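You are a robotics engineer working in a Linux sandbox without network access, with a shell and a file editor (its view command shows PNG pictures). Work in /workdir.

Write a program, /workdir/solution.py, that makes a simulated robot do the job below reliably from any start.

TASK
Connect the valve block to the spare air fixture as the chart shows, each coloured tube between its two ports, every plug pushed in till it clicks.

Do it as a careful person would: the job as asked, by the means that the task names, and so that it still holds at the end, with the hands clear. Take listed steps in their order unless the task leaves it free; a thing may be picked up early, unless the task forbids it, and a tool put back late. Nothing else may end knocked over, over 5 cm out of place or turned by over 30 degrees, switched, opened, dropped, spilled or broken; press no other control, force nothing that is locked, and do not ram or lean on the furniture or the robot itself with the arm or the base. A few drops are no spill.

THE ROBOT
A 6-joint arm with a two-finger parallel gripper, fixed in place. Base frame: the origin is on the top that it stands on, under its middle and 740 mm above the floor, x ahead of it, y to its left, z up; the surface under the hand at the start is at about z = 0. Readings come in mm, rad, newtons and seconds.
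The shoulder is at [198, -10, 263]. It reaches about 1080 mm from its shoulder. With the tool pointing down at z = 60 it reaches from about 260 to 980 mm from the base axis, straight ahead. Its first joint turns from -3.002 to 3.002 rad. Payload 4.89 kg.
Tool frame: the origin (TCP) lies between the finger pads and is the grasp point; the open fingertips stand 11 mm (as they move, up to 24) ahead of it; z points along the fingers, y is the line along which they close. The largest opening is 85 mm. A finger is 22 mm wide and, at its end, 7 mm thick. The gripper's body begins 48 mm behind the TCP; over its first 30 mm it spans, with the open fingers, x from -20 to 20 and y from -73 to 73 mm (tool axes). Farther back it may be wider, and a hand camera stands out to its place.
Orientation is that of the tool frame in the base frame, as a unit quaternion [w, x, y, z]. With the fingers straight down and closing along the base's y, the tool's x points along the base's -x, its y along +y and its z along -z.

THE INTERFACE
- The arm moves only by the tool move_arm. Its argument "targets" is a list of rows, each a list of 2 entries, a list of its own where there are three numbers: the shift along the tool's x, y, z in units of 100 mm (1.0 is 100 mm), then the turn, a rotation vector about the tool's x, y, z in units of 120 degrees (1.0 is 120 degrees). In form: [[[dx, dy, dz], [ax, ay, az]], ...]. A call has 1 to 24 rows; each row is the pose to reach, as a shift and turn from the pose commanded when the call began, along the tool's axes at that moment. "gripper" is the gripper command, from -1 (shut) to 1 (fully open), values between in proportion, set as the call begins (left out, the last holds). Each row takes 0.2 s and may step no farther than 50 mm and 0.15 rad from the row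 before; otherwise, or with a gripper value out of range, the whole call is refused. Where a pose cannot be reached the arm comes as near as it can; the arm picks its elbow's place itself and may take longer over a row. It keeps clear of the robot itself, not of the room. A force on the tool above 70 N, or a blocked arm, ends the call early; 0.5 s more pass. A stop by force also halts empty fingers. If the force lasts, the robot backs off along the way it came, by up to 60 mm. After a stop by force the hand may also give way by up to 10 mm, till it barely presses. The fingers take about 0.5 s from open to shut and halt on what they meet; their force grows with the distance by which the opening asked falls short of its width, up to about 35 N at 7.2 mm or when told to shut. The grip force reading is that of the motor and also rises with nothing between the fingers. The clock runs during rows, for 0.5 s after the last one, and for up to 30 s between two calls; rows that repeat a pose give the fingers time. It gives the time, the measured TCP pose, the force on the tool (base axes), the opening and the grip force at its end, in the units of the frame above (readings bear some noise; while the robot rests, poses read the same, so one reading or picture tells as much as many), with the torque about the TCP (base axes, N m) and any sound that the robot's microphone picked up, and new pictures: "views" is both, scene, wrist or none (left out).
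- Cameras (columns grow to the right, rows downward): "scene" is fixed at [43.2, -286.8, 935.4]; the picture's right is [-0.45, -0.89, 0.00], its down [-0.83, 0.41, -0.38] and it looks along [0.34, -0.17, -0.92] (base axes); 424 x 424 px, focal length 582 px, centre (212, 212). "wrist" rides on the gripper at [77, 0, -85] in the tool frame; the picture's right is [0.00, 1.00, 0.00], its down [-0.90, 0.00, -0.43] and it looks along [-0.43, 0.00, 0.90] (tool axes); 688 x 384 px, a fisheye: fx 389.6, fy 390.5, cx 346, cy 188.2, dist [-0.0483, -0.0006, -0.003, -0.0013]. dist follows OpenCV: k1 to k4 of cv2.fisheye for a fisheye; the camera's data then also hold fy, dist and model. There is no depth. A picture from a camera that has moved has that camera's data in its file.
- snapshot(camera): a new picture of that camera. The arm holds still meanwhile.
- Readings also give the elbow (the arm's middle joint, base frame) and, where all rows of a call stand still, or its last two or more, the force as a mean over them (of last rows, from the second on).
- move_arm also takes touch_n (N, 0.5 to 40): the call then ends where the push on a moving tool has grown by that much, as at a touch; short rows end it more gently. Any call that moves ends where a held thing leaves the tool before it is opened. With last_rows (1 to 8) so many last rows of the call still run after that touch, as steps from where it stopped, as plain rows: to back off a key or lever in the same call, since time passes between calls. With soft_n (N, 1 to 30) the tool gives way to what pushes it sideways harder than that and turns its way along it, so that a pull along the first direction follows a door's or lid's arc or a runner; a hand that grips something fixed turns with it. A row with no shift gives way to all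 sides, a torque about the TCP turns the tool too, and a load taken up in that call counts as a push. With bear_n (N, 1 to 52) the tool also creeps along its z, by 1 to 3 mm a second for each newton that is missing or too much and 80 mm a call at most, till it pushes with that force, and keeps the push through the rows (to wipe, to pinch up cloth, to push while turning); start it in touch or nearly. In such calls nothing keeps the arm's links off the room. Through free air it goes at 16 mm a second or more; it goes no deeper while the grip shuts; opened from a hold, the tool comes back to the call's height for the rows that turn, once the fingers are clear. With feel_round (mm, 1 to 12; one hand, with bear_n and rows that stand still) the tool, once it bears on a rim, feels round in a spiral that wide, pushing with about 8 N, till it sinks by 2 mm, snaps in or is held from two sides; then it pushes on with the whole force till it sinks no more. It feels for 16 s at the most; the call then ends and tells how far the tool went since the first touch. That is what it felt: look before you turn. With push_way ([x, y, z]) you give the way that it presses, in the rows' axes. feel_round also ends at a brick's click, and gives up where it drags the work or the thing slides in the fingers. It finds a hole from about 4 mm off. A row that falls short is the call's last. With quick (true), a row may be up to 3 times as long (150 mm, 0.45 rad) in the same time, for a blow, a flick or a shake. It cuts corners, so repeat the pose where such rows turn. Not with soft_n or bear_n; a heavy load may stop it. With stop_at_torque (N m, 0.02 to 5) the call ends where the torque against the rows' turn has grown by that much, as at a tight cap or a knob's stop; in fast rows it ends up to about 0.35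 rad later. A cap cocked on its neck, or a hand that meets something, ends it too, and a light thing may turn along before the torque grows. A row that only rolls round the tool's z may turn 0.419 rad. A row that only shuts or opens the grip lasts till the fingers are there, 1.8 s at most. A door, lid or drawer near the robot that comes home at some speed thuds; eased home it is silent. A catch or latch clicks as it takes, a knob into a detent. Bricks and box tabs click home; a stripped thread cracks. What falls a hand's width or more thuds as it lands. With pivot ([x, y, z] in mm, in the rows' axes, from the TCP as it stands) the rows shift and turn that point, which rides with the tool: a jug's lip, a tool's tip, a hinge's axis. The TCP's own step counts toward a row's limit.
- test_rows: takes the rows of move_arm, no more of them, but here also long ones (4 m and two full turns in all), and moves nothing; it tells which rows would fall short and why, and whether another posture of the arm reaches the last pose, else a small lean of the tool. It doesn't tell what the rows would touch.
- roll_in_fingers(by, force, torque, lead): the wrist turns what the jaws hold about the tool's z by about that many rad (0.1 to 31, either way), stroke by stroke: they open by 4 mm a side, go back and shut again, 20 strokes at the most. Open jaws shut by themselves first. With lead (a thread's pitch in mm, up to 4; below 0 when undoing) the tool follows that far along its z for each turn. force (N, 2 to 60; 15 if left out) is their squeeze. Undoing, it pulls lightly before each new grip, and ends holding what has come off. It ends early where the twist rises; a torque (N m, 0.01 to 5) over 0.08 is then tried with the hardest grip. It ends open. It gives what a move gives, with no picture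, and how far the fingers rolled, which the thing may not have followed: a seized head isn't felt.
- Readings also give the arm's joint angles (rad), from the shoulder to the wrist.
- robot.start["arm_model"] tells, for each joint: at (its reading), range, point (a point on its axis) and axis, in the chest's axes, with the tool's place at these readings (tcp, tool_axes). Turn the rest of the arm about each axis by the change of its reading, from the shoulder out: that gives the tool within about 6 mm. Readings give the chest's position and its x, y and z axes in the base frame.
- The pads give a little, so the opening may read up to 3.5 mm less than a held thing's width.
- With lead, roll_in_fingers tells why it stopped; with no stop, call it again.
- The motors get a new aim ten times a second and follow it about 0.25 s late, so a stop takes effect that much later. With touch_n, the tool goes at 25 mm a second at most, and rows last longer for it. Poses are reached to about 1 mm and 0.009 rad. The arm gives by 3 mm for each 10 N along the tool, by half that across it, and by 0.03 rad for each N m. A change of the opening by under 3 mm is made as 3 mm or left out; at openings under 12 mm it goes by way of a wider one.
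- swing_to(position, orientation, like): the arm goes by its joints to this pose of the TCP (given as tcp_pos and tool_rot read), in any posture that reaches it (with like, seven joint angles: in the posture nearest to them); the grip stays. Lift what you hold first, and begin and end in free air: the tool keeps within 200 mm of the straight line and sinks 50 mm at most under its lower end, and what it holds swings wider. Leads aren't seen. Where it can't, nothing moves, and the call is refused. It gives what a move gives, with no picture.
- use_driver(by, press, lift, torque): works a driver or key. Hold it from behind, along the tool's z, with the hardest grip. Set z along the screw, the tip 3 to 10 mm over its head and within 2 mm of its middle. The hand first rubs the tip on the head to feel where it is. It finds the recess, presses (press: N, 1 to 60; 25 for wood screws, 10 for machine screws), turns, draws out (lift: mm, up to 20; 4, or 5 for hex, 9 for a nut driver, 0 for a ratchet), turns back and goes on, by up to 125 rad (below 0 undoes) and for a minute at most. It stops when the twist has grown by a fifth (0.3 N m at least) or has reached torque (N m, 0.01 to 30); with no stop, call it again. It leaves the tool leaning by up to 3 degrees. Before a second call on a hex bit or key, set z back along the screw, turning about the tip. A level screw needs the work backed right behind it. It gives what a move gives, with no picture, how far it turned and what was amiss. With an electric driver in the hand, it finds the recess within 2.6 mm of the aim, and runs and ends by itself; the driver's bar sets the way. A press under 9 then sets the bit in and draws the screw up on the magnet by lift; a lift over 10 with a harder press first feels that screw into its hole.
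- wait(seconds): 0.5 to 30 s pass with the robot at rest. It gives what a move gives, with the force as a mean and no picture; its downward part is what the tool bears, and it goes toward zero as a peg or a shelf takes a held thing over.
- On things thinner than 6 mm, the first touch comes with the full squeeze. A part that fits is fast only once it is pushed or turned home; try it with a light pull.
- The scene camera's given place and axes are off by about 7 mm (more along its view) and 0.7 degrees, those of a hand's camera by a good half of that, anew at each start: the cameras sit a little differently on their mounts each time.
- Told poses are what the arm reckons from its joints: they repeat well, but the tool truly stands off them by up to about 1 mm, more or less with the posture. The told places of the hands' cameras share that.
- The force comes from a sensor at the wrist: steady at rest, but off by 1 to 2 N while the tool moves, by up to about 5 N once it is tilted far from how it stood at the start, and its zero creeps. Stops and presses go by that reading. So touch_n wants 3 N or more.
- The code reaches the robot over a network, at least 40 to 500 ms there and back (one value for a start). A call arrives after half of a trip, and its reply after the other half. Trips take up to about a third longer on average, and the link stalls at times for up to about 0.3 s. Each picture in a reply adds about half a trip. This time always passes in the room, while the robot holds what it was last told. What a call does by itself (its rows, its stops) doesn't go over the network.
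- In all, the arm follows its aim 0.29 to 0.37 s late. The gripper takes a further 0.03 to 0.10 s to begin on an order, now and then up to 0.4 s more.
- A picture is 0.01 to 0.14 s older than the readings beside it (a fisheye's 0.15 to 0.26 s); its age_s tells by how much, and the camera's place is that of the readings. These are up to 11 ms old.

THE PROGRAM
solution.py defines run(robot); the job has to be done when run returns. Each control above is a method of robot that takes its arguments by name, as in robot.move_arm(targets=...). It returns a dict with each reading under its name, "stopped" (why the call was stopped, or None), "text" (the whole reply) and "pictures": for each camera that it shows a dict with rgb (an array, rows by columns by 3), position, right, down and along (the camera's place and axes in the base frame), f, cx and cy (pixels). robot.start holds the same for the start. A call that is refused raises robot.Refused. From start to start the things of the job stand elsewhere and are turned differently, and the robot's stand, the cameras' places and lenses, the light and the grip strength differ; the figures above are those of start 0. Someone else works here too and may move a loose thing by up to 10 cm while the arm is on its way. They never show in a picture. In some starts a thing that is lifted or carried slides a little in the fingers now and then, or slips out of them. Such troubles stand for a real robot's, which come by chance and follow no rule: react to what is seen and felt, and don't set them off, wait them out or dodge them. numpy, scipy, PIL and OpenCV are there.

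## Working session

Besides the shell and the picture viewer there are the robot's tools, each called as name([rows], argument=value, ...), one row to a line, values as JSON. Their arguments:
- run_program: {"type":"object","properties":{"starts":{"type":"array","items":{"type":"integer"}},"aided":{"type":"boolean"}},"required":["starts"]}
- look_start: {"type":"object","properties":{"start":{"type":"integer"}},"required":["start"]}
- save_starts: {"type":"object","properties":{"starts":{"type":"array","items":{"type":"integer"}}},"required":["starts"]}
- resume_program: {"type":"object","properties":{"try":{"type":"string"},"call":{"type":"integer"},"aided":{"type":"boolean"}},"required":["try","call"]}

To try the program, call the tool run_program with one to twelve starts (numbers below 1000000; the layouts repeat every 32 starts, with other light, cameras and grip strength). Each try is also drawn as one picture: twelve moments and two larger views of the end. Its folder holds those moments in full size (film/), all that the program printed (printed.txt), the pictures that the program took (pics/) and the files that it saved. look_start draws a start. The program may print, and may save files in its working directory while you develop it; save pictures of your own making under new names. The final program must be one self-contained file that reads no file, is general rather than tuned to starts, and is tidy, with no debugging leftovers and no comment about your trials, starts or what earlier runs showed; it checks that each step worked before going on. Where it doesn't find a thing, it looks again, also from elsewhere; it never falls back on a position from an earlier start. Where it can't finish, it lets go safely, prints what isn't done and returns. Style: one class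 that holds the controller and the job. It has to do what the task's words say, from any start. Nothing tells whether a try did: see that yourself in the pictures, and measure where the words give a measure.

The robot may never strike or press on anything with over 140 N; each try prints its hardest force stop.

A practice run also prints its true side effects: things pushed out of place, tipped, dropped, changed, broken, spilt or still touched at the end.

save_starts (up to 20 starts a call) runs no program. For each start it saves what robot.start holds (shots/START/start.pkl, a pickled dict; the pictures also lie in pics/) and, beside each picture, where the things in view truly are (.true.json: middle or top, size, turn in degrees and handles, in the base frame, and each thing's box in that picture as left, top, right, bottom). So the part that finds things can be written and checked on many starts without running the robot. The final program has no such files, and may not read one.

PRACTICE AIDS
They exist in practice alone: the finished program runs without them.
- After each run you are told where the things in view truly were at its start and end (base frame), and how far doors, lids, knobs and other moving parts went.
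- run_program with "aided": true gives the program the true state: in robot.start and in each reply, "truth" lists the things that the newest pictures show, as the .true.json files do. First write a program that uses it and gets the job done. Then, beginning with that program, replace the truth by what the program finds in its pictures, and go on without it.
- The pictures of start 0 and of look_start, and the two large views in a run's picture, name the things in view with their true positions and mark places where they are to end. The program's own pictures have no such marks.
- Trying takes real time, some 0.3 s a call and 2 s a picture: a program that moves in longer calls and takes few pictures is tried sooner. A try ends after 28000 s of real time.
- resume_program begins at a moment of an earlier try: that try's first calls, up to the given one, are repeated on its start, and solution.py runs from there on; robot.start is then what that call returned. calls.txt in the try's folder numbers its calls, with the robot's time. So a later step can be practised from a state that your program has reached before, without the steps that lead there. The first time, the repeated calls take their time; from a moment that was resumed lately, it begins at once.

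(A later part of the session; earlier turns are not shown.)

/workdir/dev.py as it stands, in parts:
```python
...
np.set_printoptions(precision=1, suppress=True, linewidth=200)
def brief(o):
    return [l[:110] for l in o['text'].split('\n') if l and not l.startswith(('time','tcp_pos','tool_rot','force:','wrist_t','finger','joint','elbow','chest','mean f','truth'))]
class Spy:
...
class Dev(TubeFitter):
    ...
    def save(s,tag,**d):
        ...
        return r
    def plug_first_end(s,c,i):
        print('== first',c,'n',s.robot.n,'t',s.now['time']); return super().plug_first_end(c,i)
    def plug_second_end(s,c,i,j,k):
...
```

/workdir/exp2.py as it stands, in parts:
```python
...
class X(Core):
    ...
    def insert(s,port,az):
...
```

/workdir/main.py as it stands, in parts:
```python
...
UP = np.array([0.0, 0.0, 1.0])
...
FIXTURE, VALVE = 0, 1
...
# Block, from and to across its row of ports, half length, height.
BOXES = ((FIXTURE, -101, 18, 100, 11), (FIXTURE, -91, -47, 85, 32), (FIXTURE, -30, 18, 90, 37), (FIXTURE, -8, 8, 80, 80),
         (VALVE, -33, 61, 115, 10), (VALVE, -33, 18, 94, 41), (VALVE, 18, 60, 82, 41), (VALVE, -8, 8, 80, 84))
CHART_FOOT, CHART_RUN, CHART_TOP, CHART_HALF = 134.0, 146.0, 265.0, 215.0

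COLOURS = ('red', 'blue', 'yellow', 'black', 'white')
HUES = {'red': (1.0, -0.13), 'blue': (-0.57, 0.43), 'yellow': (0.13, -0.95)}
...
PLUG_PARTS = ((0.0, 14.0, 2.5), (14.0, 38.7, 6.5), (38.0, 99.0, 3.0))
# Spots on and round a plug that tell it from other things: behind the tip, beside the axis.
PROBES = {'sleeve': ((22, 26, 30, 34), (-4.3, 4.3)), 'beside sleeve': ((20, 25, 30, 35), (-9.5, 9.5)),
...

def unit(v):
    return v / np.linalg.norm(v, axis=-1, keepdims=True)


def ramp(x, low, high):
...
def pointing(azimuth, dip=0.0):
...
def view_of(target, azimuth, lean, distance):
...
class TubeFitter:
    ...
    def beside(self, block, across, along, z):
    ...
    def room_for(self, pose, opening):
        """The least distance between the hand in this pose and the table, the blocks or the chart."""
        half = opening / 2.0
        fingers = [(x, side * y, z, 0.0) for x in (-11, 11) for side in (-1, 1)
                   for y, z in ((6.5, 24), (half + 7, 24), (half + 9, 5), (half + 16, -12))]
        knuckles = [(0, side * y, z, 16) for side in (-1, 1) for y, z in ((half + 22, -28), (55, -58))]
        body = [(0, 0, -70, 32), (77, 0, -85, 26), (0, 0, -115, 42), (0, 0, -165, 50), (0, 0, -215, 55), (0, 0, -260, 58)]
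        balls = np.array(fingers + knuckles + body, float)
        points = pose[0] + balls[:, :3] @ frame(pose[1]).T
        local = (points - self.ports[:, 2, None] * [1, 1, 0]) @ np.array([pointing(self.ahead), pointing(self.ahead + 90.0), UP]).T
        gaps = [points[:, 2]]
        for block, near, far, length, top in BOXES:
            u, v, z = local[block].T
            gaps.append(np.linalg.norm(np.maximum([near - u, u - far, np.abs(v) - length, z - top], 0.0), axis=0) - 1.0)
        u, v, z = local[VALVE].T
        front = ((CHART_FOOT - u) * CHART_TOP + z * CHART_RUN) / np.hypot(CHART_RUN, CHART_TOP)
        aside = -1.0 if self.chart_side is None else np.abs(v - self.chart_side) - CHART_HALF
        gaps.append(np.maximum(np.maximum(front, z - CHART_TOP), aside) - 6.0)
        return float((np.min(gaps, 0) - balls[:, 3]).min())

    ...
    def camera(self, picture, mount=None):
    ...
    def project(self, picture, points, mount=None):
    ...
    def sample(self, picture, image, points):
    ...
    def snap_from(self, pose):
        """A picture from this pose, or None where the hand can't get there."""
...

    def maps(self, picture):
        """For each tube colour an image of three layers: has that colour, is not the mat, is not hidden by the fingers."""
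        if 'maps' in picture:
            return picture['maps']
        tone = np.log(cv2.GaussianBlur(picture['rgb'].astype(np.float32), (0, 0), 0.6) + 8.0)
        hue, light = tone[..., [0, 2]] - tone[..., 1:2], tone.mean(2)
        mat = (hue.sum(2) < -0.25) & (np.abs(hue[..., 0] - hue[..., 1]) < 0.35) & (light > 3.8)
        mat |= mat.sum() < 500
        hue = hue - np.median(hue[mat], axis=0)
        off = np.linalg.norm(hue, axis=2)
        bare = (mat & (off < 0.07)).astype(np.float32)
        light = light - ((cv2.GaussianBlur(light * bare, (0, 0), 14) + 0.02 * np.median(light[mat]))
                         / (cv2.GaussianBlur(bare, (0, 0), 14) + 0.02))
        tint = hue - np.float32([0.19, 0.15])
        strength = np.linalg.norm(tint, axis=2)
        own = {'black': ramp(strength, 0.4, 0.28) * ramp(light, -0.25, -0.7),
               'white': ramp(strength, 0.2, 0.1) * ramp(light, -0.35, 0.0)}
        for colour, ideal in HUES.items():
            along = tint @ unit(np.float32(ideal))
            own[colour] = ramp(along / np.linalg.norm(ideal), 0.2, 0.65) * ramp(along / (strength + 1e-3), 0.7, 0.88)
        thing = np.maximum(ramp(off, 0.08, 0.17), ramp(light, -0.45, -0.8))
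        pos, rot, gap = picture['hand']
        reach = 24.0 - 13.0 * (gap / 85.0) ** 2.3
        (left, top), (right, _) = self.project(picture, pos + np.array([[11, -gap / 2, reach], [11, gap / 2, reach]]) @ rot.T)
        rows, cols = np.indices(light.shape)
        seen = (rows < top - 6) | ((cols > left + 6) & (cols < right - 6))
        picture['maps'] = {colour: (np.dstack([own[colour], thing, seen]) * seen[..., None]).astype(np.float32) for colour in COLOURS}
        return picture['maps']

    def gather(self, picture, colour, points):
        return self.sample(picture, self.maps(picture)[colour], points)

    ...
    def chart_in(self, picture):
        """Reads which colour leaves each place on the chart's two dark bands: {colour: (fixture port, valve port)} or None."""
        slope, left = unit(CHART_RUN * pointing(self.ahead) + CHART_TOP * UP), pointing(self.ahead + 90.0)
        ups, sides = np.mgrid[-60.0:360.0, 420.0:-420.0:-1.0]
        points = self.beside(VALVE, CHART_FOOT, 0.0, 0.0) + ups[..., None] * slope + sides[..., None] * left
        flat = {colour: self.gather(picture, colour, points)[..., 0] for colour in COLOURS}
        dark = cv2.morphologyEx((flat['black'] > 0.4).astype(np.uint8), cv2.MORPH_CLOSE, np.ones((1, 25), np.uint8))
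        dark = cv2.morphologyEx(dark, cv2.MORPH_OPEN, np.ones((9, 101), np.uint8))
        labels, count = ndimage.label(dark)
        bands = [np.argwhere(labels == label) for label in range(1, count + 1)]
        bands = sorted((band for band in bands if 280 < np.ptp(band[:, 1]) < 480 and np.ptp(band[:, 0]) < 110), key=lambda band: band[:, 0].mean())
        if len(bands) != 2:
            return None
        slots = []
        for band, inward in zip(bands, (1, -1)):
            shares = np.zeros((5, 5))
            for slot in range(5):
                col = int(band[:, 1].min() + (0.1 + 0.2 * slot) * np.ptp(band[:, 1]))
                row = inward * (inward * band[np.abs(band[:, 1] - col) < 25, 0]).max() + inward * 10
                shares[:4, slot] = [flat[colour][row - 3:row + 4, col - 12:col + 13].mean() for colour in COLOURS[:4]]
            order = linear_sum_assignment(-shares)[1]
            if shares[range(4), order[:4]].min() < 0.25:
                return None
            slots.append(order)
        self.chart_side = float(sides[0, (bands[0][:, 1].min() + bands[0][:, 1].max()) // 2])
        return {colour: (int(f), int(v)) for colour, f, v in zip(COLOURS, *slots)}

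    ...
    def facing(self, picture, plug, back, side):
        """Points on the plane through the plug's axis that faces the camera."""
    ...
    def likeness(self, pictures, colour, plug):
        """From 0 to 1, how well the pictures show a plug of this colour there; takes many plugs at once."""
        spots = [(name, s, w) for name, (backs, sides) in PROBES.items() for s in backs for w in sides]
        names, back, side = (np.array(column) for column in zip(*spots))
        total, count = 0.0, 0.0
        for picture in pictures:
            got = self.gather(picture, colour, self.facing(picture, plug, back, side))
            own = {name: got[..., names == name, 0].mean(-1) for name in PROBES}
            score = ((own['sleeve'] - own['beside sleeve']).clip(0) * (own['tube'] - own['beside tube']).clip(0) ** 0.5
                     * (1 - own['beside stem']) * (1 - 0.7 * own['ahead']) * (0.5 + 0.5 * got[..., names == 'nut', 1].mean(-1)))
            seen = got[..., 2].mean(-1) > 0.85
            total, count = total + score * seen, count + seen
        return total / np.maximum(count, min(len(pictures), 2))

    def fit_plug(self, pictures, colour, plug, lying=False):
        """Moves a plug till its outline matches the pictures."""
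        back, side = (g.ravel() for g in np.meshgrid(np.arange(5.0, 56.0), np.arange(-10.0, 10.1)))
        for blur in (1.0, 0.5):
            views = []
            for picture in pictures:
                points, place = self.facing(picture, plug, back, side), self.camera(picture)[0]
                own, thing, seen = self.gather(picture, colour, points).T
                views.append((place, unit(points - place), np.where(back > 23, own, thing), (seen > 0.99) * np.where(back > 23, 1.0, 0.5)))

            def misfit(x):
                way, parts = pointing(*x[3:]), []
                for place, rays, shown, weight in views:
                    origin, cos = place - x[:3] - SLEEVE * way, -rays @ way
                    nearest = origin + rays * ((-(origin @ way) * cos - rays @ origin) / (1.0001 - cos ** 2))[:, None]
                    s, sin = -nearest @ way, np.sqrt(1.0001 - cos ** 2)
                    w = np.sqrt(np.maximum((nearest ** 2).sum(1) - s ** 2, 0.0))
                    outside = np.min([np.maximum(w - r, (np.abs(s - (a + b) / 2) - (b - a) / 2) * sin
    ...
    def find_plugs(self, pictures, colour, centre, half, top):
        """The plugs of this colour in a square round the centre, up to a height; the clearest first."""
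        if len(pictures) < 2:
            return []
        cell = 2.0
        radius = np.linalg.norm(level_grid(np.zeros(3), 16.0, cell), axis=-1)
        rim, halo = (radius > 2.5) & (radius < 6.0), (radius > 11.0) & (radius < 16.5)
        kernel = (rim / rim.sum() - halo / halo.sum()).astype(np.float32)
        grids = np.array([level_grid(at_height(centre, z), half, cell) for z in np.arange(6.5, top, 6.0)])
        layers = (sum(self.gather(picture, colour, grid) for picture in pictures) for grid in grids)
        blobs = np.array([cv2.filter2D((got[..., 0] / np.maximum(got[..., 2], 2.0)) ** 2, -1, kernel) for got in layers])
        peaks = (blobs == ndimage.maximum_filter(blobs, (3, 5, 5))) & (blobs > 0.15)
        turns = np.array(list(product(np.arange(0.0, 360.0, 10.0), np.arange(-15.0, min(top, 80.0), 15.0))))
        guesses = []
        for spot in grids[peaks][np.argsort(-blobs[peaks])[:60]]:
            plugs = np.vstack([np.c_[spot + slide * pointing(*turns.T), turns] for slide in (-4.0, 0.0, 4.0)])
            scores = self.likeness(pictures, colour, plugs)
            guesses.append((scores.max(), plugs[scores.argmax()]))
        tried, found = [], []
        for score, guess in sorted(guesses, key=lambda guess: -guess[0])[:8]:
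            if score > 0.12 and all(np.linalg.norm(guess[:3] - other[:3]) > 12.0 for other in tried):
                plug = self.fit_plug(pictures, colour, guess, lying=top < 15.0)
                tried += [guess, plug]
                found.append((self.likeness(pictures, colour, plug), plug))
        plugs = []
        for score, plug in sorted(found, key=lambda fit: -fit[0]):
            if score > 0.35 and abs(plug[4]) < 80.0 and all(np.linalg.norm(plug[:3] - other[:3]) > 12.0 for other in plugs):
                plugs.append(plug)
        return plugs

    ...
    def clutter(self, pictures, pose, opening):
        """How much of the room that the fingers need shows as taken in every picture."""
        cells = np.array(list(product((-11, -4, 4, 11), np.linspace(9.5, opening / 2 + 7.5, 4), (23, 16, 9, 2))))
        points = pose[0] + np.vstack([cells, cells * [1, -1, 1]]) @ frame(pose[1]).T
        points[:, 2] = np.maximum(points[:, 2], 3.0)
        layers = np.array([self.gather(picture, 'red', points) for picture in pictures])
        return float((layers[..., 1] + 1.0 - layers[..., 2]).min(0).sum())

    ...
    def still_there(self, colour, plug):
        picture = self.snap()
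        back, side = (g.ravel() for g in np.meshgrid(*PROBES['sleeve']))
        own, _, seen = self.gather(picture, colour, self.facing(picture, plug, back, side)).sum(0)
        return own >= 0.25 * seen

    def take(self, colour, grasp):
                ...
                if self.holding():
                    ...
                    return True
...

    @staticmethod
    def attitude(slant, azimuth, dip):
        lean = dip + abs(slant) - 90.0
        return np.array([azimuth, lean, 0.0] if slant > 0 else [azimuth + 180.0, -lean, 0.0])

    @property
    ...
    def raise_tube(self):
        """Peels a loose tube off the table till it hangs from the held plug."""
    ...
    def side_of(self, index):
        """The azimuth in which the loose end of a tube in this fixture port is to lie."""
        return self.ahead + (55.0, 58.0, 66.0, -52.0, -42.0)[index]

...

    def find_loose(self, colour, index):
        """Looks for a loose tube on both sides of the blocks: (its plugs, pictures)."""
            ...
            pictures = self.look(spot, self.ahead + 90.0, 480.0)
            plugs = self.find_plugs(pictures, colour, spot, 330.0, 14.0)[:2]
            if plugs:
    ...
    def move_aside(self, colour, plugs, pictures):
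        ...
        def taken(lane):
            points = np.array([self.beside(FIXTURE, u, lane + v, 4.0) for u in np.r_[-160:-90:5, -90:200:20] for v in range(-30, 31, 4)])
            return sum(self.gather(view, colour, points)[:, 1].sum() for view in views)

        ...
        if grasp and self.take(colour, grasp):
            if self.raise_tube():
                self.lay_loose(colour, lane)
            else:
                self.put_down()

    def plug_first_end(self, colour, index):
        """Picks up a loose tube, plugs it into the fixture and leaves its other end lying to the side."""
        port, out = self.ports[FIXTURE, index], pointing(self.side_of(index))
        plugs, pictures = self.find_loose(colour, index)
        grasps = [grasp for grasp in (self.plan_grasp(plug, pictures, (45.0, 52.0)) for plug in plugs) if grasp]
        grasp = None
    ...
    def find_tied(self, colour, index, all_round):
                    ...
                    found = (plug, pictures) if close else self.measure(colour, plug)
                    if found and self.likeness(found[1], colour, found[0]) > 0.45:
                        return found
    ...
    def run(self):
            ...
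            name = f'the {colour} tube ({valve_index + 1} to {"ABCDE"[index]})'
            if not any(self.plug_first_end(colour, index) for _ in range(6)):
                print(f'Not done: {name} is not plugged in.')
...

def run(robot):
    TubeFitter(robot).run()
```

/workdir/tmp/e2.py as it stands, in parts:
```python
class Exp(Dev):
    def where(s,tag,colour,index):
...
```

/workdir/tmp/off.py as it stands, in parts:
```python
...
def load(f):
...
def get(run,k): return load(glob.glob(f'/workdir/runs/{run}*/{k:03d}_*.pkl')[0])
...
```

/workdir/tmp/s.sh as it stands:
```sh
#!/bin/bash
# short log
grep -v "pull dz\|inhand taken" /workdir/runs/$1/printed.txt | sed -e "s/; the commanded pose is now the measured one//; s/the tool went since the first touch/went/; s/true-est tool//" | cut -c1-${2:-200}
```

```bash
cd /workdir && python3 - <<'EOF'
s=open('main.py').read()
def rep(a,b):
    global s
    assert s.count(a)==1,(s.count(a),a)
    s=s.replace(a,b)

rep('''    def maps(self, picture):
        """For each tube colour an image of three layers: has that colour, is not the mat, is not hidden by the fingers."""
        if 'maps' in picture:
            return picture['maps']
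''','''    @staticmethod
    def colours(picture):
        """How much each pixel has each tube's colour, and how much it differs from the mat."""
''')
i=s.index("        thing = np.maximum(ramp(off, 0.08"); j=s.index("    def gather(")
s=s[:i]+'''        return own, np.maximum(ramp(off, 0.08, 0.17), ramp(light, -0.45, -0.8))

    def fixed_things(self, picture):
        """Which pixels show the blocks or the chart."""
        place, axes = self.camera(picture)
        rows, cols = np.indices(picture['rgb'].shape[:2])
        flat = np.dstack([(cols - picture['cx']) / picture['f'], (rows - picture['cy']) / picture['fy']]) + 1e-9
        theta = np.linspace(0.0, 1.5, 100)
        angle = np.interp(np.linalg.norm(flat, axis=2, keepdims=True), theta * np.polyval(np.r_[picture['dist'][::-1], 1.0], theta ** 2), theta)
        rays = np.dstack([unit(flat) * np.sin(angle), np.cos(angle)]) @ axes
        level = np.array([pointing(self.ahead), pointing(self.ahead + 90.0), UP])
        slope = unit(CHART_RUN * level[0] + CHART_TOP * UP)
        solids = [(self.beside(block, 0.0, 0.0, 0.0), level, (near, -length, 0.0), (far, length, top)) for block, near, far, length, top in BOXES]
        solids.append((self.beside(VALVE, CHART_FOOT, self.chart_side, 0.0), np.array([slope, level[1], np.cross(slope, level[1])]),
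                       (0.0, -CHART_HALF, -3.0), (np.hypot(CHART_RUN, CHART_TOP), CHART_HALF, 3.0)))
        hit = np.zeros(rows.shape, bool)
        for origin, sides, low, high in solids:
            ends = (np.array([low, high]) + [[-1.5], [1.5]] - sides @ (place - origin))[:, None, None] / (rays @ sides.T)
            hit |= ends.min(0).max(2).clip(0.0) < ends.max(0).min(2)
        return hit

    def maps(self, picture):
        """For each colour an image of four layers: has that colour, can be told by it, is a loose thing, has the mat behind it."""
        if 'maps' not in picture:
            own, thing = self.colours(picture)
            pos, rot, gap = picture['hand']
            reach = 24.0 - 13.0 * (gap / 85.0) ** 2.3
            (left, top), (right, _) = self.project(picture, pos + np.array([[11, -gap / 2, reach], [11, gap / 2, reach]]) @ rot.T)
            rows, cols = np.indices(thing.shape)
            past_fingers = (rows < top - 6) | ((cols > left + 6) & (cols < right - 6))
            free = past_fingers & ~self.fixed_things(picture)
            told = {colour: past_fingers if colour in HUES else free for colour in COLOURS}
            picture['maps'] = {colour: np.dstack([own[colour] * told[colour], told[colour], thing * free, free]).astype(np.float32)
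                               for colour in COLOURS}
        return picture['maps']

'''+s[j:]
rep("flat = {colour: self.gather(picture, colour, points)[..., 0] for colour in COLOURS}",
    "flat = {colour: self.sample(picture, image.astype(np.float32), points) for colour, image in self.colours(picture)[0].items()}")
i=s.index("        spots = [(name, s, w) for name, (backs"); j=s.index("    def fit_plug(")
s=s[:i]+'''        spots = [(name, s, w) for name, (backs, sides, _) in PROBES.items() for s in backs for w in sides]
        names, back, side = (np.array(column) for column in zip(*spots))
        total, count = 0.0, 0.0
        for picture in pictures:
            got, part = self.gather(picture, colour, self.facing(picture, plug, back, side)), {}
            for name, (_, _, unknown) in PROBES.items():
                shown, told = np.moveaxis(got[..., names == name, :].mean(-2), -1, 0)[2 * (name == 'nut'):][:2]
                doubt = 0.5 * (1.0 - told)
                part[name] = (shown + doubt * unknown) / (told + doubt)
            score = ((part['sleeve'] - part['beside sleeve']).clip(0) * (part['tube'] - part['beside tube']).clip(0) ** 0.5
                     * (1 - part['beside stem']) * (1 - 0.7 * part['ahead']) * (0.5 + 0.5 * part['nut']))
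            weight = ramp(got[..., names == 'sleeve', 1].mean(-1), 0.4, 0.8)
            total, count = total + score * weight, count + weight
        return total / np.maximum(count, 1.7)

'''+s[j:]
rep('''                own, thing, seen = self.gather(picture, colour, points).T
                views.append((place, unit(points - place), np.where(back > 23, own, thing), (seen > 0.99) * np.where(back > 23, 1.0, 0.5)))
''','''                own, told, thing, free = self.gather(picture, colour, points).T
                views.append((place, unit(points - place), np.where(back > 23, own, thing), np.where(back > 23, told > 0.99, 0.5 * (free > 0.99))))
''')
rep("np.maximum(got[..., 2], 2.0)","np.maximum(got[..., 1], 2.0)")
rep("(layers[..., 1] + 1.0 - layers[..., 2]).min(0)","(layers[..., 2] + 1.0 - layers[..., 1]).min(0)")
rep('''        back, side = (g.ravel() for g in np.meshgrid(*PROBES['sleeve']))
        own, _, seen = self.gather(picture, colour, self.facing(picture, plug, back, side)).sum(0)
        return own >= 0.25 * seen
''','''        back, side = (g.ravel() for g in np.meshgrid(*PROBES['sleeve'][:2]))
        own, told = self.gather(picture, colour, self.facing(picture, plug, back, side)).sum(0)[:2]
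        return own >= 0.25 * told
''')
rep("self.gather(view, colour, points)[:, 1].sum()","self.gather(view, colour, points)[:, 2].sum()")
i=s.index("# Spots on and round a plug"); j=s.index("\n\ndef unit(")
s=s[:i]+'''# Spots on and round a plug that tell it from other things: behind the tip, beside the axis, their worth where they can't be told.
PROBES = {'sleeve': ((22, 26, 30, 34), (-4.3, 4.3), 0.5), 'beside sleeve': ((20, 25, 30, 35), (-9.5, 9.5), 0.2),
          'tube': ((45, 49, 53, 57, 61), (0.0,), 0.7), 'beside tube': ((44, 49, 54), (-6.5, 6.5), 0.1),
          'nut': ((16.5,), (-3.0, 0.0, 3.0), 0.7), 'beside stem': ((4, 9), (-6.0, 6.0), 0.1), 'ahead': ((-6, -11, -16), (0.0,), 0.15)}
'''+s[j:]
rep('''BOXES = ((FIXTURE, -101, 18, 100, 11), (FIXTURE, -91, -47, 85, 32), (FIXTURE, -30, 18, 90, 37), (FIXTURE, -8, 8, 80, 80),
         (VALVE, -33, 61, 115, 10), (VALVE, -33, 18, 94, 41), (VALVE, 18, 60, 82, 41), (VALVE, -8, 8, 80, 84))
''','''BOXES = ((FIXTURE, -101, 18, 100, 11), (FIXTURE, -91, -47, 85, 32), (FIXTURE, -30, 18, 90, 37),
         (VALVE, -33, 61, 115, 10), (VALVE, -33, 18, 94, 41), (VALVE, 18, 60, 82, 41))
PLUG_ROWS = ((FIXTURE, -8, 8, 80, 80), (VALVE, -8, 8, 80, 84))
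''')
rep("        for block, near, far, length, top in BOXES:\n            u, v, z","        for block, near, far, length, top in BOXES + PLUG_ROWS:\n            u, v, z")
rep('''        if self.raise_tube():
            turns = ((15.0, 15.0, 25.0, -18.0, -15.0)[index]''','''        if self.raise_tube():
            # The hanging tube turns the plug a little in the fingers.
            self.held.tip += 1.5 * pointing(0.0, self.held.slant)
            turns = ((15.0, 20.0, 50.0, -18.0, -15.0)[index]''')
rep("(55.0, 58.0, 66.0, -52.0, -42.0)","(52.0, 56.0, 66.0, -52.0, -42.0)")
rep('''    def find_loose(self, colour, index):''','''    def find_loose(self, colour, index, top):''')
rep("self.find_plugs(pictures, colour, spot, 330.0, 14.0)[:2]","self.find_plugs(pictures, colour, spot, 330.0, top)[:2]")
rep("def plug_first_end(self, colour, index):","def plug_first_end(self, colour, index, attempt):")
rep("self.find_loose(colour, index)\n","self.find_loose(colour, index, 45.0 if attempt else 14.0)\n")
rep("self.plug_first_end(colour, index) for _ in range(6))","self.plug_first_end(colour, index, attempt) for attempt in range(8))")
open('main.py','w').write(s)
d=open('dev.py').read()
d=d.replace("def plug_first_end(s,c,i):","def plug_first_end(s,c,i,k):").replace("super().plug_first_end(c,i)","super().plug_first_end(c,i,k)")
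open('dev.py','w').write(d)
EOF
cat > tmp/t6.py <<'EOF'
import sys,time; sys.path.insert(0,'/workdir/tmp')
from off import *
ims=[]
for run,k in [('016_start3',5),('013_start0',54),('016_start0',6)]:
    c,d=get(run,k)
    for p in d['pictures']:
        t=time.time(); m=c.fixed_things(p); t=time.time()-t
        im=p['rgb'].copy(); e=cv2.morphologyEx(m.astype(np.uint8),cv2.MORPH_GRADIENT,np.ones((2,2),np.uint8))>0; im[e]=(255,0,255); ims.append(im)
    print(t)
Image.fromarray(np.vstack([np.hstack(ims[i:i+3]) for i in (0,3,6)])).save('/workdir/tmp/a.png')
EOF
python3 tmp/t6.py
```

```text
0.4632079601287842
0.3451354503631592
0.3784294128417969
```

View /workdir/tmp/a.png

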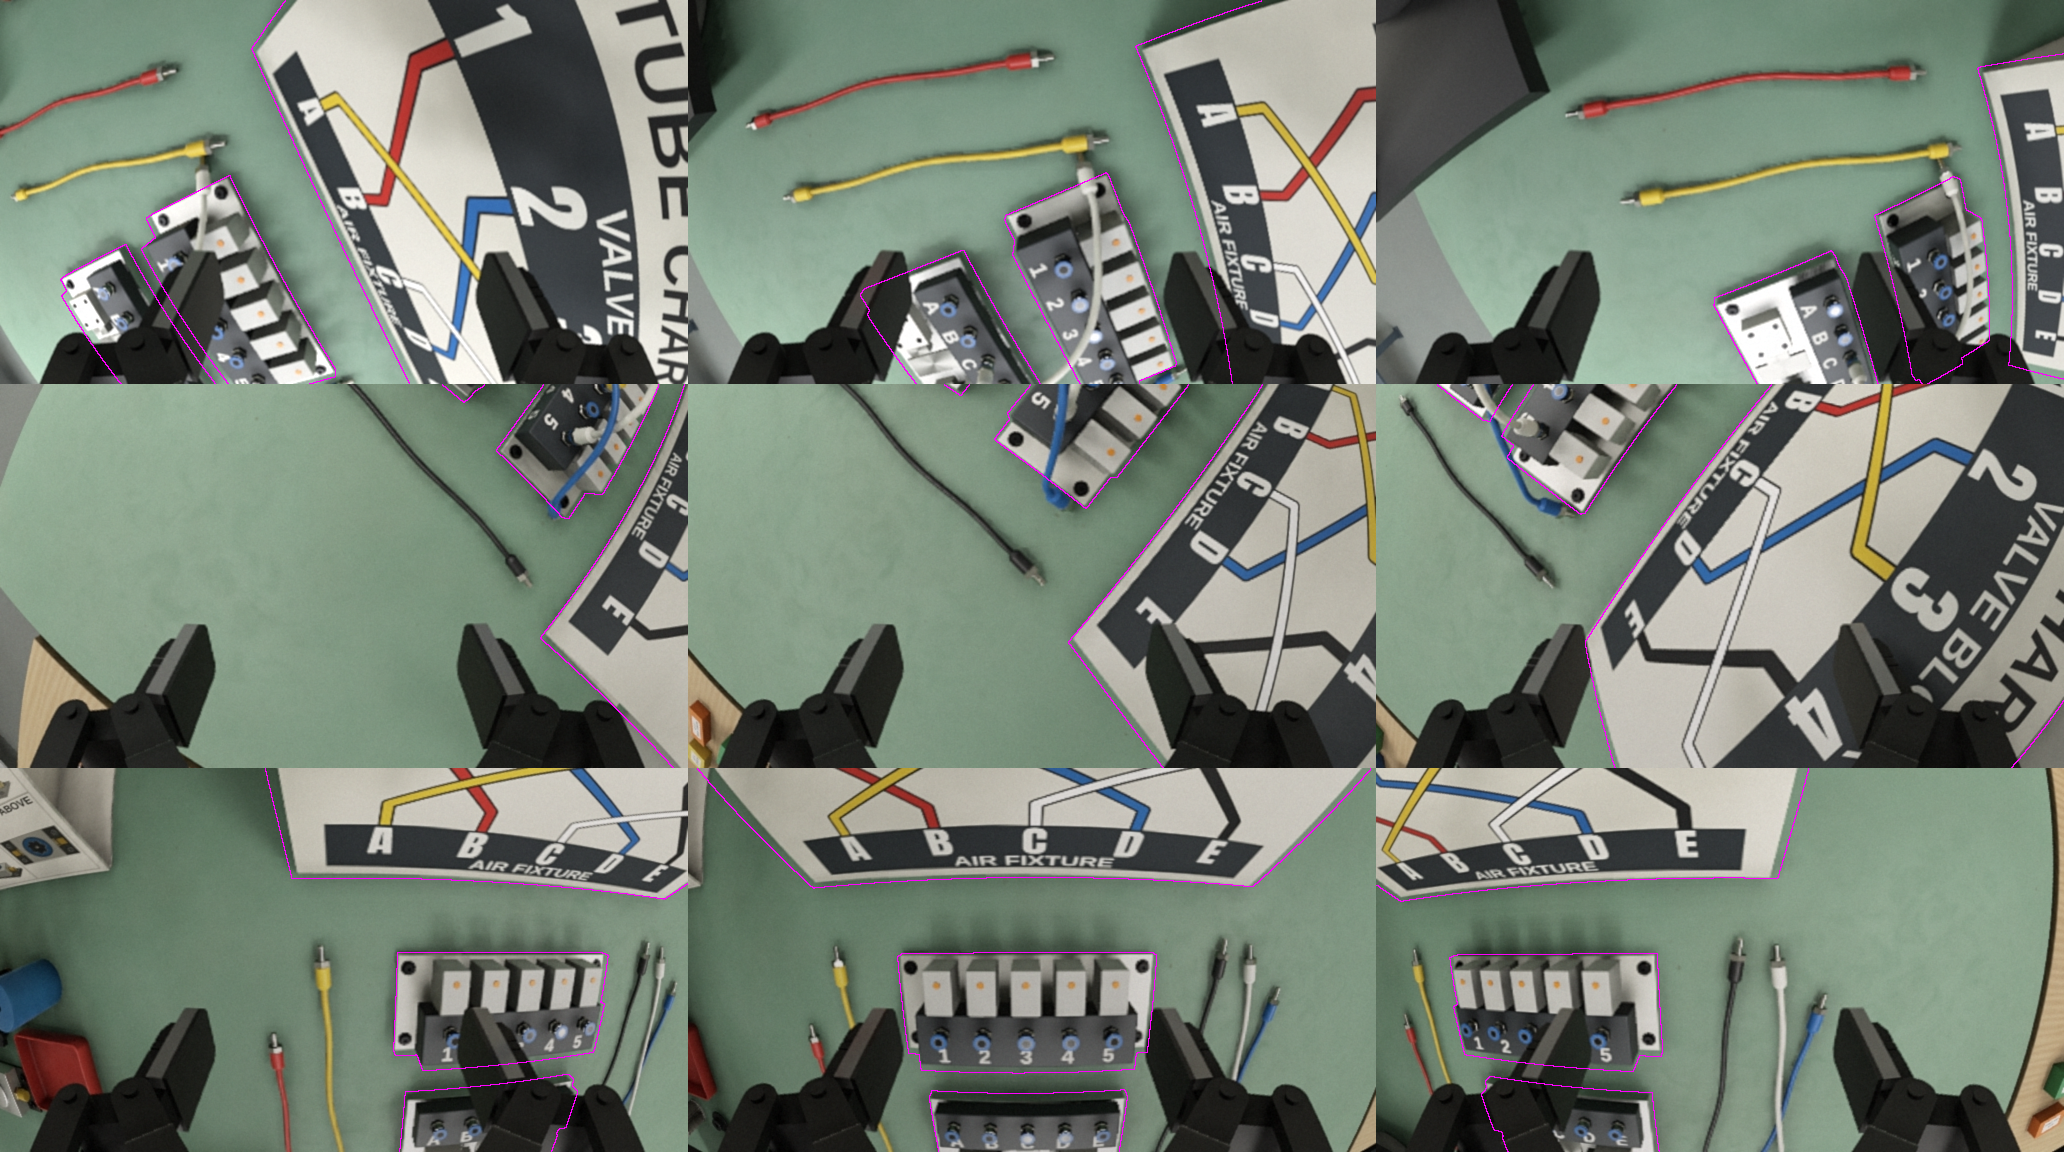

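```bash
cd /workdir && python3 - <<'EOF'
s=open('main.py').read()
s=s.replace("rows, cols = np.indices(picture['rgb'].shape[:2])\n        flat =","height, width = picture['rgb'].shape[:2]\n        rows, cols = np.mgrid[0.5:height:2, 0.5:width:2]\n        flat =")
s=s.replace("""            ends = (np.array([low, high]) + [[-1.5], [1.5]] - sides @ (place - origin))[:, None, None] / (rays @ sides.T)
            hit |= ends.min(0).max(2).clip(0.0) < ends.max(0).min(2)
        return hit
""","""            ends = (np.array([low, high]) + [[-1.5], [1.5]] - sides @ (place - origin))[..., None, None] / np.tensordot(sides, rays, (1, 2))
            hit |= ends.min(0).max(0).clip(0.0) < ends.max(0).min(0)
        return hit.repeat(2, 0).repeat(2, 1)[:height, :width]
""")
open('main.py','w').write(s)
EOF
cat > tmp/t7.py <<'EOF'
import sys,time; sys.path.insert(0,'/workdir/tmp')
from off import *
def check(f):
    c,d=load(f); col=d['colour']
    if len(sys.argv)>2 and col not in sys.argv[2]: return
    if len(d['pictures'])<2: return
    t=time.time(); r=c.find_plugs(d['pictures'],col,d['centre'],d['half'],d['top']); t=time.time()-t
    T={tuple(t['centre']):t for p in d['pictures'] for t in p['truth'] or [] if t['name']==col+' plug' and t.get('tilt',0)>8 and np.abs(np.array(t['centre'])-d['centre'])[:2].max()<d['half']}
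    out=''
    for p in r:
        ce=p[:3]+8*pointing(*p[3:]); k=min(T,key=lambda k:np.linalg.norm(ce-k)) if T else None
        if k and np.linalg.norm(ce-k)<12: out+=' %.2f e%s d%.0f'%(c.likeness(d['pictures'],col,p),ce-k,abs(p[4])-abs(90-T[k]['tilt'])); T={a:b for a,b in T.items() if np.linalg.norm(ce-a)>12}
        else: out+=' FALSE %.2f %s'%(c.likeness(d['pictures'],col,p),p.round())
    return '%s %s %d %.1fs %s %s'%(f.split('/')[-2][:3]+f.split('/')[-2][9:]+'/'+f.split('/')[-1][:3],col,d['half'],t,out,'MISS '+str(list(T)) if T else '')
from multiprocessing import Pool
fs=[f for g in sys.argv[1].split(',') for f in sorted(glob.glob(f'/workdir/runs/{g}*/*_find.pkl'))]
with Pool(2) as P:
    for l in P.imap(check,fs):
        if l: print(l)
EOF
OMP_NUM_THREADS=1 python3 tmp/t7.py 012,013,016 white,black | cut -c1-170
```

```text
0121/002 white 330 3.5s  0.99 e[-0.6  1.1  2.3] d0 0.88 e[ 1.9 -2.   1.6] d15 
0121/003 white 40 2.4s  0.98 e[ 0.8 -0.8  0.2] d0 
0121/006 white 150 3.1s  0.92 e[ 1.  -0.2  0.3] d1 
0121/046 black 330 3.0s  0.93 e[0.9 0.9 0.2] d0 0.80 e[2.2 1.  0.2] d0 
0121/047 black 40 1.4s  0.64 e[1.  0.2 0.2] d0 
0121/050 black 150 2.5s  0.77 e[2.1 0.3 1.7] d8 
0121/053 black 150 2.4s  0.74 e[0.2 4.1 1. ] d3 
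0121/054 black 150 2.3s  0.71 e[0.3 4.  1. ] d3 
0121/055 black 150 2.2s  0.71 e[ 0.6 -0.2  0.9] d3 
0121/056 black 150 2.6s  0.68 e[ 0.7 -0.1  0.9] d3 
0121/059 black 150 1.5s  0.69 e[1.5 0.3 0.8] d2 
0130/002 white 330 2.2s  0.99 e[-1.7  0.1  0.2] d0 0.79 e[ 0.8 -0.7  0.2] d0 
0130/003 white 40 1.4s  0.98 e[ 0.4 -0.7  0.2] d0 
0130/006 white 150 3.4s  0.87 e[-0.8 -0.3  0.7] d3 
0130/066 black 330 2.6s  0.90 e[0.7 0.6 0.2] d0 0.81 e[ 0.5 -0.   0.2] d0 
0130/067 black 40 1.2s  0.66 e[-0.2  0.3  0.2] d0 
0130/069 black 330 1.5s  0.90 e[1.2 0.6 0.2] d0 0.76 e[0.4 0.8 0.2] d0 
0130/070 black 40 1.3s  0.66 e[ 0.2 -0.   0.2] d0 
0130/073 black 150 3.2s  0.62 e[ 1.4 -0.5  0.7] d4 
0133/002 white 330 2.0s  1.00 e[-0.5  0.   0.2] d0 0.99 e[-0.  -0.8  0.2] d0 
0133/003 white 40 1.3s  0.96 e[ 0.1 -0.   0.2] d0 
0133/006 white 150 2.4s  MISS [(427.0, -422.0, 15.0)]
0133/007 white 40 0.4s  
0133/008 white 150 2.4s  MISS [(427.0, -422.0, 15.0)]
0133/009 white 40 0.4s  
0133/010 white 150 2.9s  MISS [(427.0, -422.0, 15.0)]
0133/011 white 40 0.6s  
0133/012 white 150 3.2s  MISS [(427.0, -422.0, 15.0)]
0133/013 white 40 0.4s  
0133/014 white 150 2.9s  MISS [(427.0, -422.0, 15.0)]
0133/015 white 150 2.3s  MISS [(427.0, -422.0, 15.0)]
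0133/016 white 40 0.4s  
0133/017 white 150 2.4s  MISS [(427.0, -422.0, 15.0)]
0133/018 white 40 0.5s  
0133/047 black 330 2.0s  0.73 e[-0.4  1.9  0.2] d0 0.62 e[2.  1.8 0.2] d0 
0133/048 black 40 1.4s  0.59 e[0.8 0.1 0.2] d0 
0133/050 black 330 2.4s  0.71 e[0.4 1.3 0.2] d0 0.61 e[ 1.4  0.8 -0.8] d-8 
0133/051 black 40 1.2s  0.68 e[0.5 0.4 0.2] d0 
0133/054 black 150 2.3s  MISS [(448.0, -741.0, 15.0)]
0133/055 black 150 2.5s  MISS [(448.0, -741.0, 15.0)]
0133/056 black 40 0.3s  
0133/057 black 150 2.0s  0.71 e[0.8 1.3 1.3] d3 
0133/058 black 150 1.7s  0.71 e[0.7 1.1 1.4] d3 
0133/059 black 150 1.7s  0.67 e[0.7 1.2 1.5] d4 
0133/060 black 150 1.9s  0.71 e[1.3 1.1 1.4] d3 
0133/061 black 150 1.8s  0.71 e[0.9 0.9 1.5] d4 
0160/001 white 330 2.6s  0.99 e[-1.9 -0.1  0.2] d0 0.74 e[ 0.6 -0.3  0.2] d0 
0160/002 white 40 1.6s  0.99 e[ 0.5 -0.8  0.2] d0 
0160/005 white 150 1.6s  
0160/006 white 150 1.9s  
0160/007 white 40 0.4s  
0160/008 white 150 1.3s  
0160/009 white 150 3.8s  0.98 e[-0.5 -0.6  0.2] d0 
0160/010 white 40 1.1s  0.92 e[-0.9 -0.2  0.2] d0 
0160/012 white 150 1.6s  MISS [(308.0, -399.0, 8.0)]
0160/013 white 40 1.0s  FALSE 0.72 [ 306. -407.   11.   87.   17.] 
0163/001 white 330 2.2s  1.00 e[0.  0.3 0.2] d0 0.99 e[ 0.5 -0.7  0.2] d0 
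0163/002 white 40 0.8s  0.96 e[-0.  -0.2  0.2] d0 
0163/005 white 150 2.5s  MISS [(430.0, -418.0, 14.0)]
0163/006 white 40 0.5s  
0163/007 white 150 2.4s  0.59 e[1.2 2.2 1.3] d-9 
0163/008 white 40 0.4s  
0163/009 white 150 1.3s  
0163/010 white 150 1.9s  
0163/011 white 40 0.5s  
0163/012 white 150 0.9s  
0163/013 white 150 1.8s  
0163/014 white 150 2.0s  0.66 e[ 0.9  0.2 -0.9] d-3 
0163/015 white 150 2.1s  0.44 e[4.4 2.6 1.3] d-6 
0163/016 white 40 0.6s  
```

```bash
cd /workdir && sed -i 's/self.likeness(found\[1\], colour, found\[0\]) > 0.45/self.likeness(found[1], colour, found[0]) > 0.4/' main.py && python3 - <<'EOF'
d=open('dev.py').read()
d=d.replace("def brief(o):","""import builtins
def print(*a):
    with open('log.txt','a') as f: builtins.print(*a,file=f)
    if str(a[0]).startswith(('Not done','VERDICT')): builtins.print(*a)
def brief(o):""")
d=d.replace("""def run(robot):
    Dev(Spy(robot)).run()""","""def verdict(c):
    T=set()
    for az in (90,200):
        p=c.snap_from(view_of(c.ports.mean((0,1)),c.ahead+az,-12.,450.))
        T|={(t['name'][:-5],)+tuple(t['centre']) for t in (p or {}).get('truth') or [] if 'plug' in t['name']}
    want={'red':(1,0),'blue':(3,1),'yellow':(0,2),'black':(4,3),'white':(2,4)}
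    bad=[(k,b) for k,v in want.items() for b in (0,1) if not any(t[0]==k and np.linalg.norm(np.array(t[1:])-c.ports[b,v[b]]-[0,0,6.2])<2.2 for t in T)]
    print('VERDICT','ok' if not bad else bad)
def run(robot):
    c=Dev(Spy(robot)); c.run(); verdict(c)""")
open('dev.py','w').write(d)
EOF
sed -i 's#/printed.txt#/log.txt#' tmp/s.sh; cat main.py dev.py > solution.py; python3 -c "import solution"
```

```text
(no output)
```

run_program(starts=[3,7,15,0], aided=true)

```text
start 3: the program ran to its end; ended at 1019 s after 582 calls; force stops 0; side effects: none; picture: runs/020_start3/film.png
truly, at the start (base frame, mm): red air tube middle [288.0, -272.0, 4.0]; red plug middle [426.0, -314.0, 6.0], turned -106.0 degrees; red plug middle [149.0, -234.0, 6.0], turned -106.0 degrees; blue air tube middle [299.0, -706.0, 4.0]; blue plug middle [442.0, -683.0, 6.0], turned -82.0 degrees; blue plug middle [156.0, -724.0, 6.0], turned -82.0 degrees; yellow air tube middle [302.0, -359.0, 4.0]; yellow plug middle [441.0, -396.0, 6.0], turned -104.0 degrees; yellow plug middle [162.0, -325.0, 6.0], turned -104.0 degrees; black air tube middle [371.0, -766.0, 4.0]; black plug middle [512.0, -795.0, 6.0], turned -103.0 degrees; black plug middle [231.0, -732.0, 6.0], turned -103.0 degrees; white air tube middle [357.0, -231.0, 4.0]; white plug middle [501.0, -229.0, 6.0], turned -88.0 degrees; white plug middle [213.0, -238.0, 6.0], turned -88.0 degrees; tube chart middle [617.0, -550.0, 133.0], turned -89.0 degrees
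truly, at the end (base frame, mm): red air tube middle [282.0, -271.0, 4.0]; red plug middle [420.0, -313.0, 6.0], turned -106.0 degrees; red plug middle [143.0, -233.0, 6.0], turned -107.0 degrees; blue air tube middle [338.0, -553.0, 134.0]; blue plug middle [385.0, -509.0, 63.0], turned -66.0 degrees; blue plug middle [280.0, -581.0, 59.0], turned -114.0 degrees; yellow air tube middle [335.0, -502.0, 134.0]; yellow plug middle [385.0, -545.0, 63.0], turned -134.0 degrees; yellow plug middle [280.0, -473.0, 59.0], turned -74.0 degrees; black air tube middle [336.0, -603.0, 136.0]; black plug middle [280.0, -617.0, 59.0], turned 70.0 degrees; black plug middle [385.0, -581.0, 63.0], turned 102.0 degrees; white air tube middle [336.0, -584.0, 132.0]; white plug middle [280.0, -545.0, 59.0], turned 138.0 degrees; white plug middle [385.0, -617.0, 63.0], turned 164.0 degrees; tube chart middle [617.0, -550.0, 133.0], turned -89.0 degrees
Not done: the red tube (1 to B) is not plugged in.
VERDICT [('red', 0), ('red', 1)]

start 7: the program ran to its end; ended at 1464 s after 731 calls; force stops 0; side effects: none; picture: runs/020_start7/film.png
truly, at the start (base frame, mm): red air tube middle [263.0, -272.0, 6.0]; red plug middle [384.0, -348.0, 7.0], turned -133.0 degrees; red plug middle [129.0, -224.0, 6.0], turned -107.0 degrees; blue air tube middle [236.0, -685.0, 4.0]; blue plug middle [380.0, -689.0, 6.0], turned -94.0 degrees; blue plug middle [92.0, -676.0, 6.0], turned -93.0 degrees; yellow air tube middle [343.0, -306.0, 4.0]; yellow plug middle [486.0, -286.0, 6.0], turned -83.0 degrees; yellow plug middle [201.0, -333.0, 6.0], turned -81.0 degrees; black air tube middle [405.0, -759.0, 4.0]; black plug middle [545.0, -738.0, 6.0], turned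 -96.0 degrees; black plug middle [279.0, -823.0, 6.0], turned -52.0 degrees; white air tube middle [358.0, -204.0, 4.0]; white plug middle [501.0, -189.0, 6.0], turned -83.0 degrees; white plug middle [215.0, -222.0, 6.0], turned -83.0 degrees; filter bowl middle [415.0, 25.0, 47.0], turned -90.0 degrees
truly, at the end (base frame, mm): red air tube middle [341.0, -453.0, 133.0]; red plug middle [280.0, -459.0, 59.0], turned 107.0 degrees; red plug middle [385.0, -423.0, 63.0], turned 73.0 degrees; blue air tube middle [340.0, -502.0, 133.0]; blue plug middle [280.0, -531.0, 59.0], turned 72.0 degrees; yellow air tube middle [335.0, -459.0, 135.0]; yellow plug middle [385.0, -495.0, 63.0], turned -124.0 degrees; yellow plug middle [280.0, -423.0, 59.0], turned -74.0 degrees; black air tube middle [337.0, -553.0, 136.0]; black plug middle [280.0, -567.0, 59.0], turned 75.0 degrees; black plug middle [385.0, -531.0, 63.0], turned 117.0 degrees; white air tube middle [367.0, -444.0, 84.0]; white plug middle [441.0, -372.0, 14.0], turned -51.0 degrees; white plug middle [280.0, -495.0, 59.0], turned -41.0 degrees; tube chart middle [624.0, -495.0, 133.0], turned -90.0 degrees
Not done: the white tube (5 to C) is plugged into the fixture only.
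VERDICT [('white', 1)]

start 15: the program ran to its end; ended at 713 s after 342 calls; force stops 0; side effects: none; picture: runs/020_start15/film.png
truly, at the start (base frame, mm): red air tube middle [253.0, -286.0, 4.0]; red plug middle [391.0, -247.0, 6.0], turned -73.0 degrees; red plug middle [115.0, -330.0, 6.0], turned -73.0 degrees; blue air tube middle [244.0, -757.0, 4.0]; blue plug middle [385.0, -728.0, 6.0], turned -82.0 degrees; blue plug middle [102.0, -778.0, 6.0], turned -82.0 degrees; yellow air tube middle [286.0, -359.0, 7.0]; yellow plug middle [428.0, -335.0, 6.0], turned -80.0 degrees; yellow plug middle [145.0, -386.0, 6.0], turned -83.0 degrees; black air tube middle [271.0, -738.0, 7.0]; black plug middle [408.0, -780.0, 6.0], turned -106.0 degrees; black plug middle [135.0, -690.0, 6.0], turned -106.0 degrees; white air tube middle [322.0, -343.0, 6.0]; white plug middle [454.0, -402.0, 7.0], turned -114.0 degrees; white plug middle [191.0, -283.0, 7.0], turned -116.0 degrees; filter bowl middle [415.0, -25.0, 47.0], turned -90.0 degrees
truly, at the end (base frame, mm): red air tube middle [339.0, -500.0, 134.0]; red plug middle [280.0, -509.0, 59.0], turned 111.0 degrees; red plug middle [385.0, -473.0, 63.0], turned 66.0 degrees; blue air tube middle [338.0, -552.0, 134.0]; yellow air tube middle [335.0, -508.0, 135.0]; yellow plug middle [280.0, -473.0, 59.0], turned -76.0 degrees; black air tube middle [339.0, -605.0, 135.0]; black plug middle [280.0, -617.0, 59.0], turned 75.0 degrees; white air tube middle [339.0, -570.0, 132.0]; tube chart middle [615.0, -543.0, 133.0], turned -89.0 degrees
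VERDICT ok

start 0: the program ran to its end; ended at 849 s after 398 calls; force stops 0; side effects: none; picture: runs/020_start0/film.png
truly, at the start (base frame, mm): red air tube middle [209.0, -222.0, 4.0]; red plug middle [352.0, -215.0, 6.0], turned -87.0 degrees; red plug middle [65.0, -232.0, 6.0], turned -87.0 degrees; blue air tube middle [251.0, -675.0, 4.0]; blue plug middle [391.0, -711.0, 6.0], turned -105.0 degrees; blue plug middle [113.0, -635.0, 6.0], turned -105.0 degrees; yellow air tube middle [293.0, -270.0, 4.0]; yellow plug middle [436.0, -262.0, 6.0], turned -86.0 degrees; yellow plug middle [149.0, -283.0, 6.0], turned -86.0 degrees; black air tube middle [299.0, -615.0, 4.0]; black plug middle [441.0, -634.0, 6.0], turned -99.0 degrees; black plug middle [157.0, -592.0, 6.0], turned -99.0 degrees; white air tube middle [272.0, -305.0, 4.0]; white plug middle [416.0, -299.0, 6.0], turned -87.0 degrees; white plug middle [128.0, -315.0, 6.0], turned -87.0 degrees
truly, at the end (base frame, mm): red air tube middle [340.0, -384.0, 135.0]; red plug middle [385.0, -373.0, 63.0], turned -106.0 degrees; red plug middle [280.0, -409.0, 59.0], turned -70.0 degrees; blue air tube middle [337.0, -450.0, 134.0]; blue plug middle [280.0, -481.0, 59.0], turned 72.0 degrees; yellow air tube middle [335.0, -401.0, 134.0]; yellow plug middle [385.0, -445.0, 63.0], turned -134.0 degrees; yellow plug middle [280.0, -373.0, 59.0], turned -78.0 degrees; black air tube middle [337.0, -507.0, 135.0]; black plug middle [385.0, -481.0, 63.0], turned -60.0 degrees; black plug middle [280.0, -517.0, 59.0], turned -105.0 degrees; white air tube middle [338.0, -469.0, 132.0]; white plug middle [385.0, -517.0, 63.0], turned -76.0 degrees; white plug middle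 [280.0, -445.0, 59.0], turned -40.0 degrees; tube chart middle [613.0, -453.0, 133.0], turned -91.0 degrees
VERDICT ok
```

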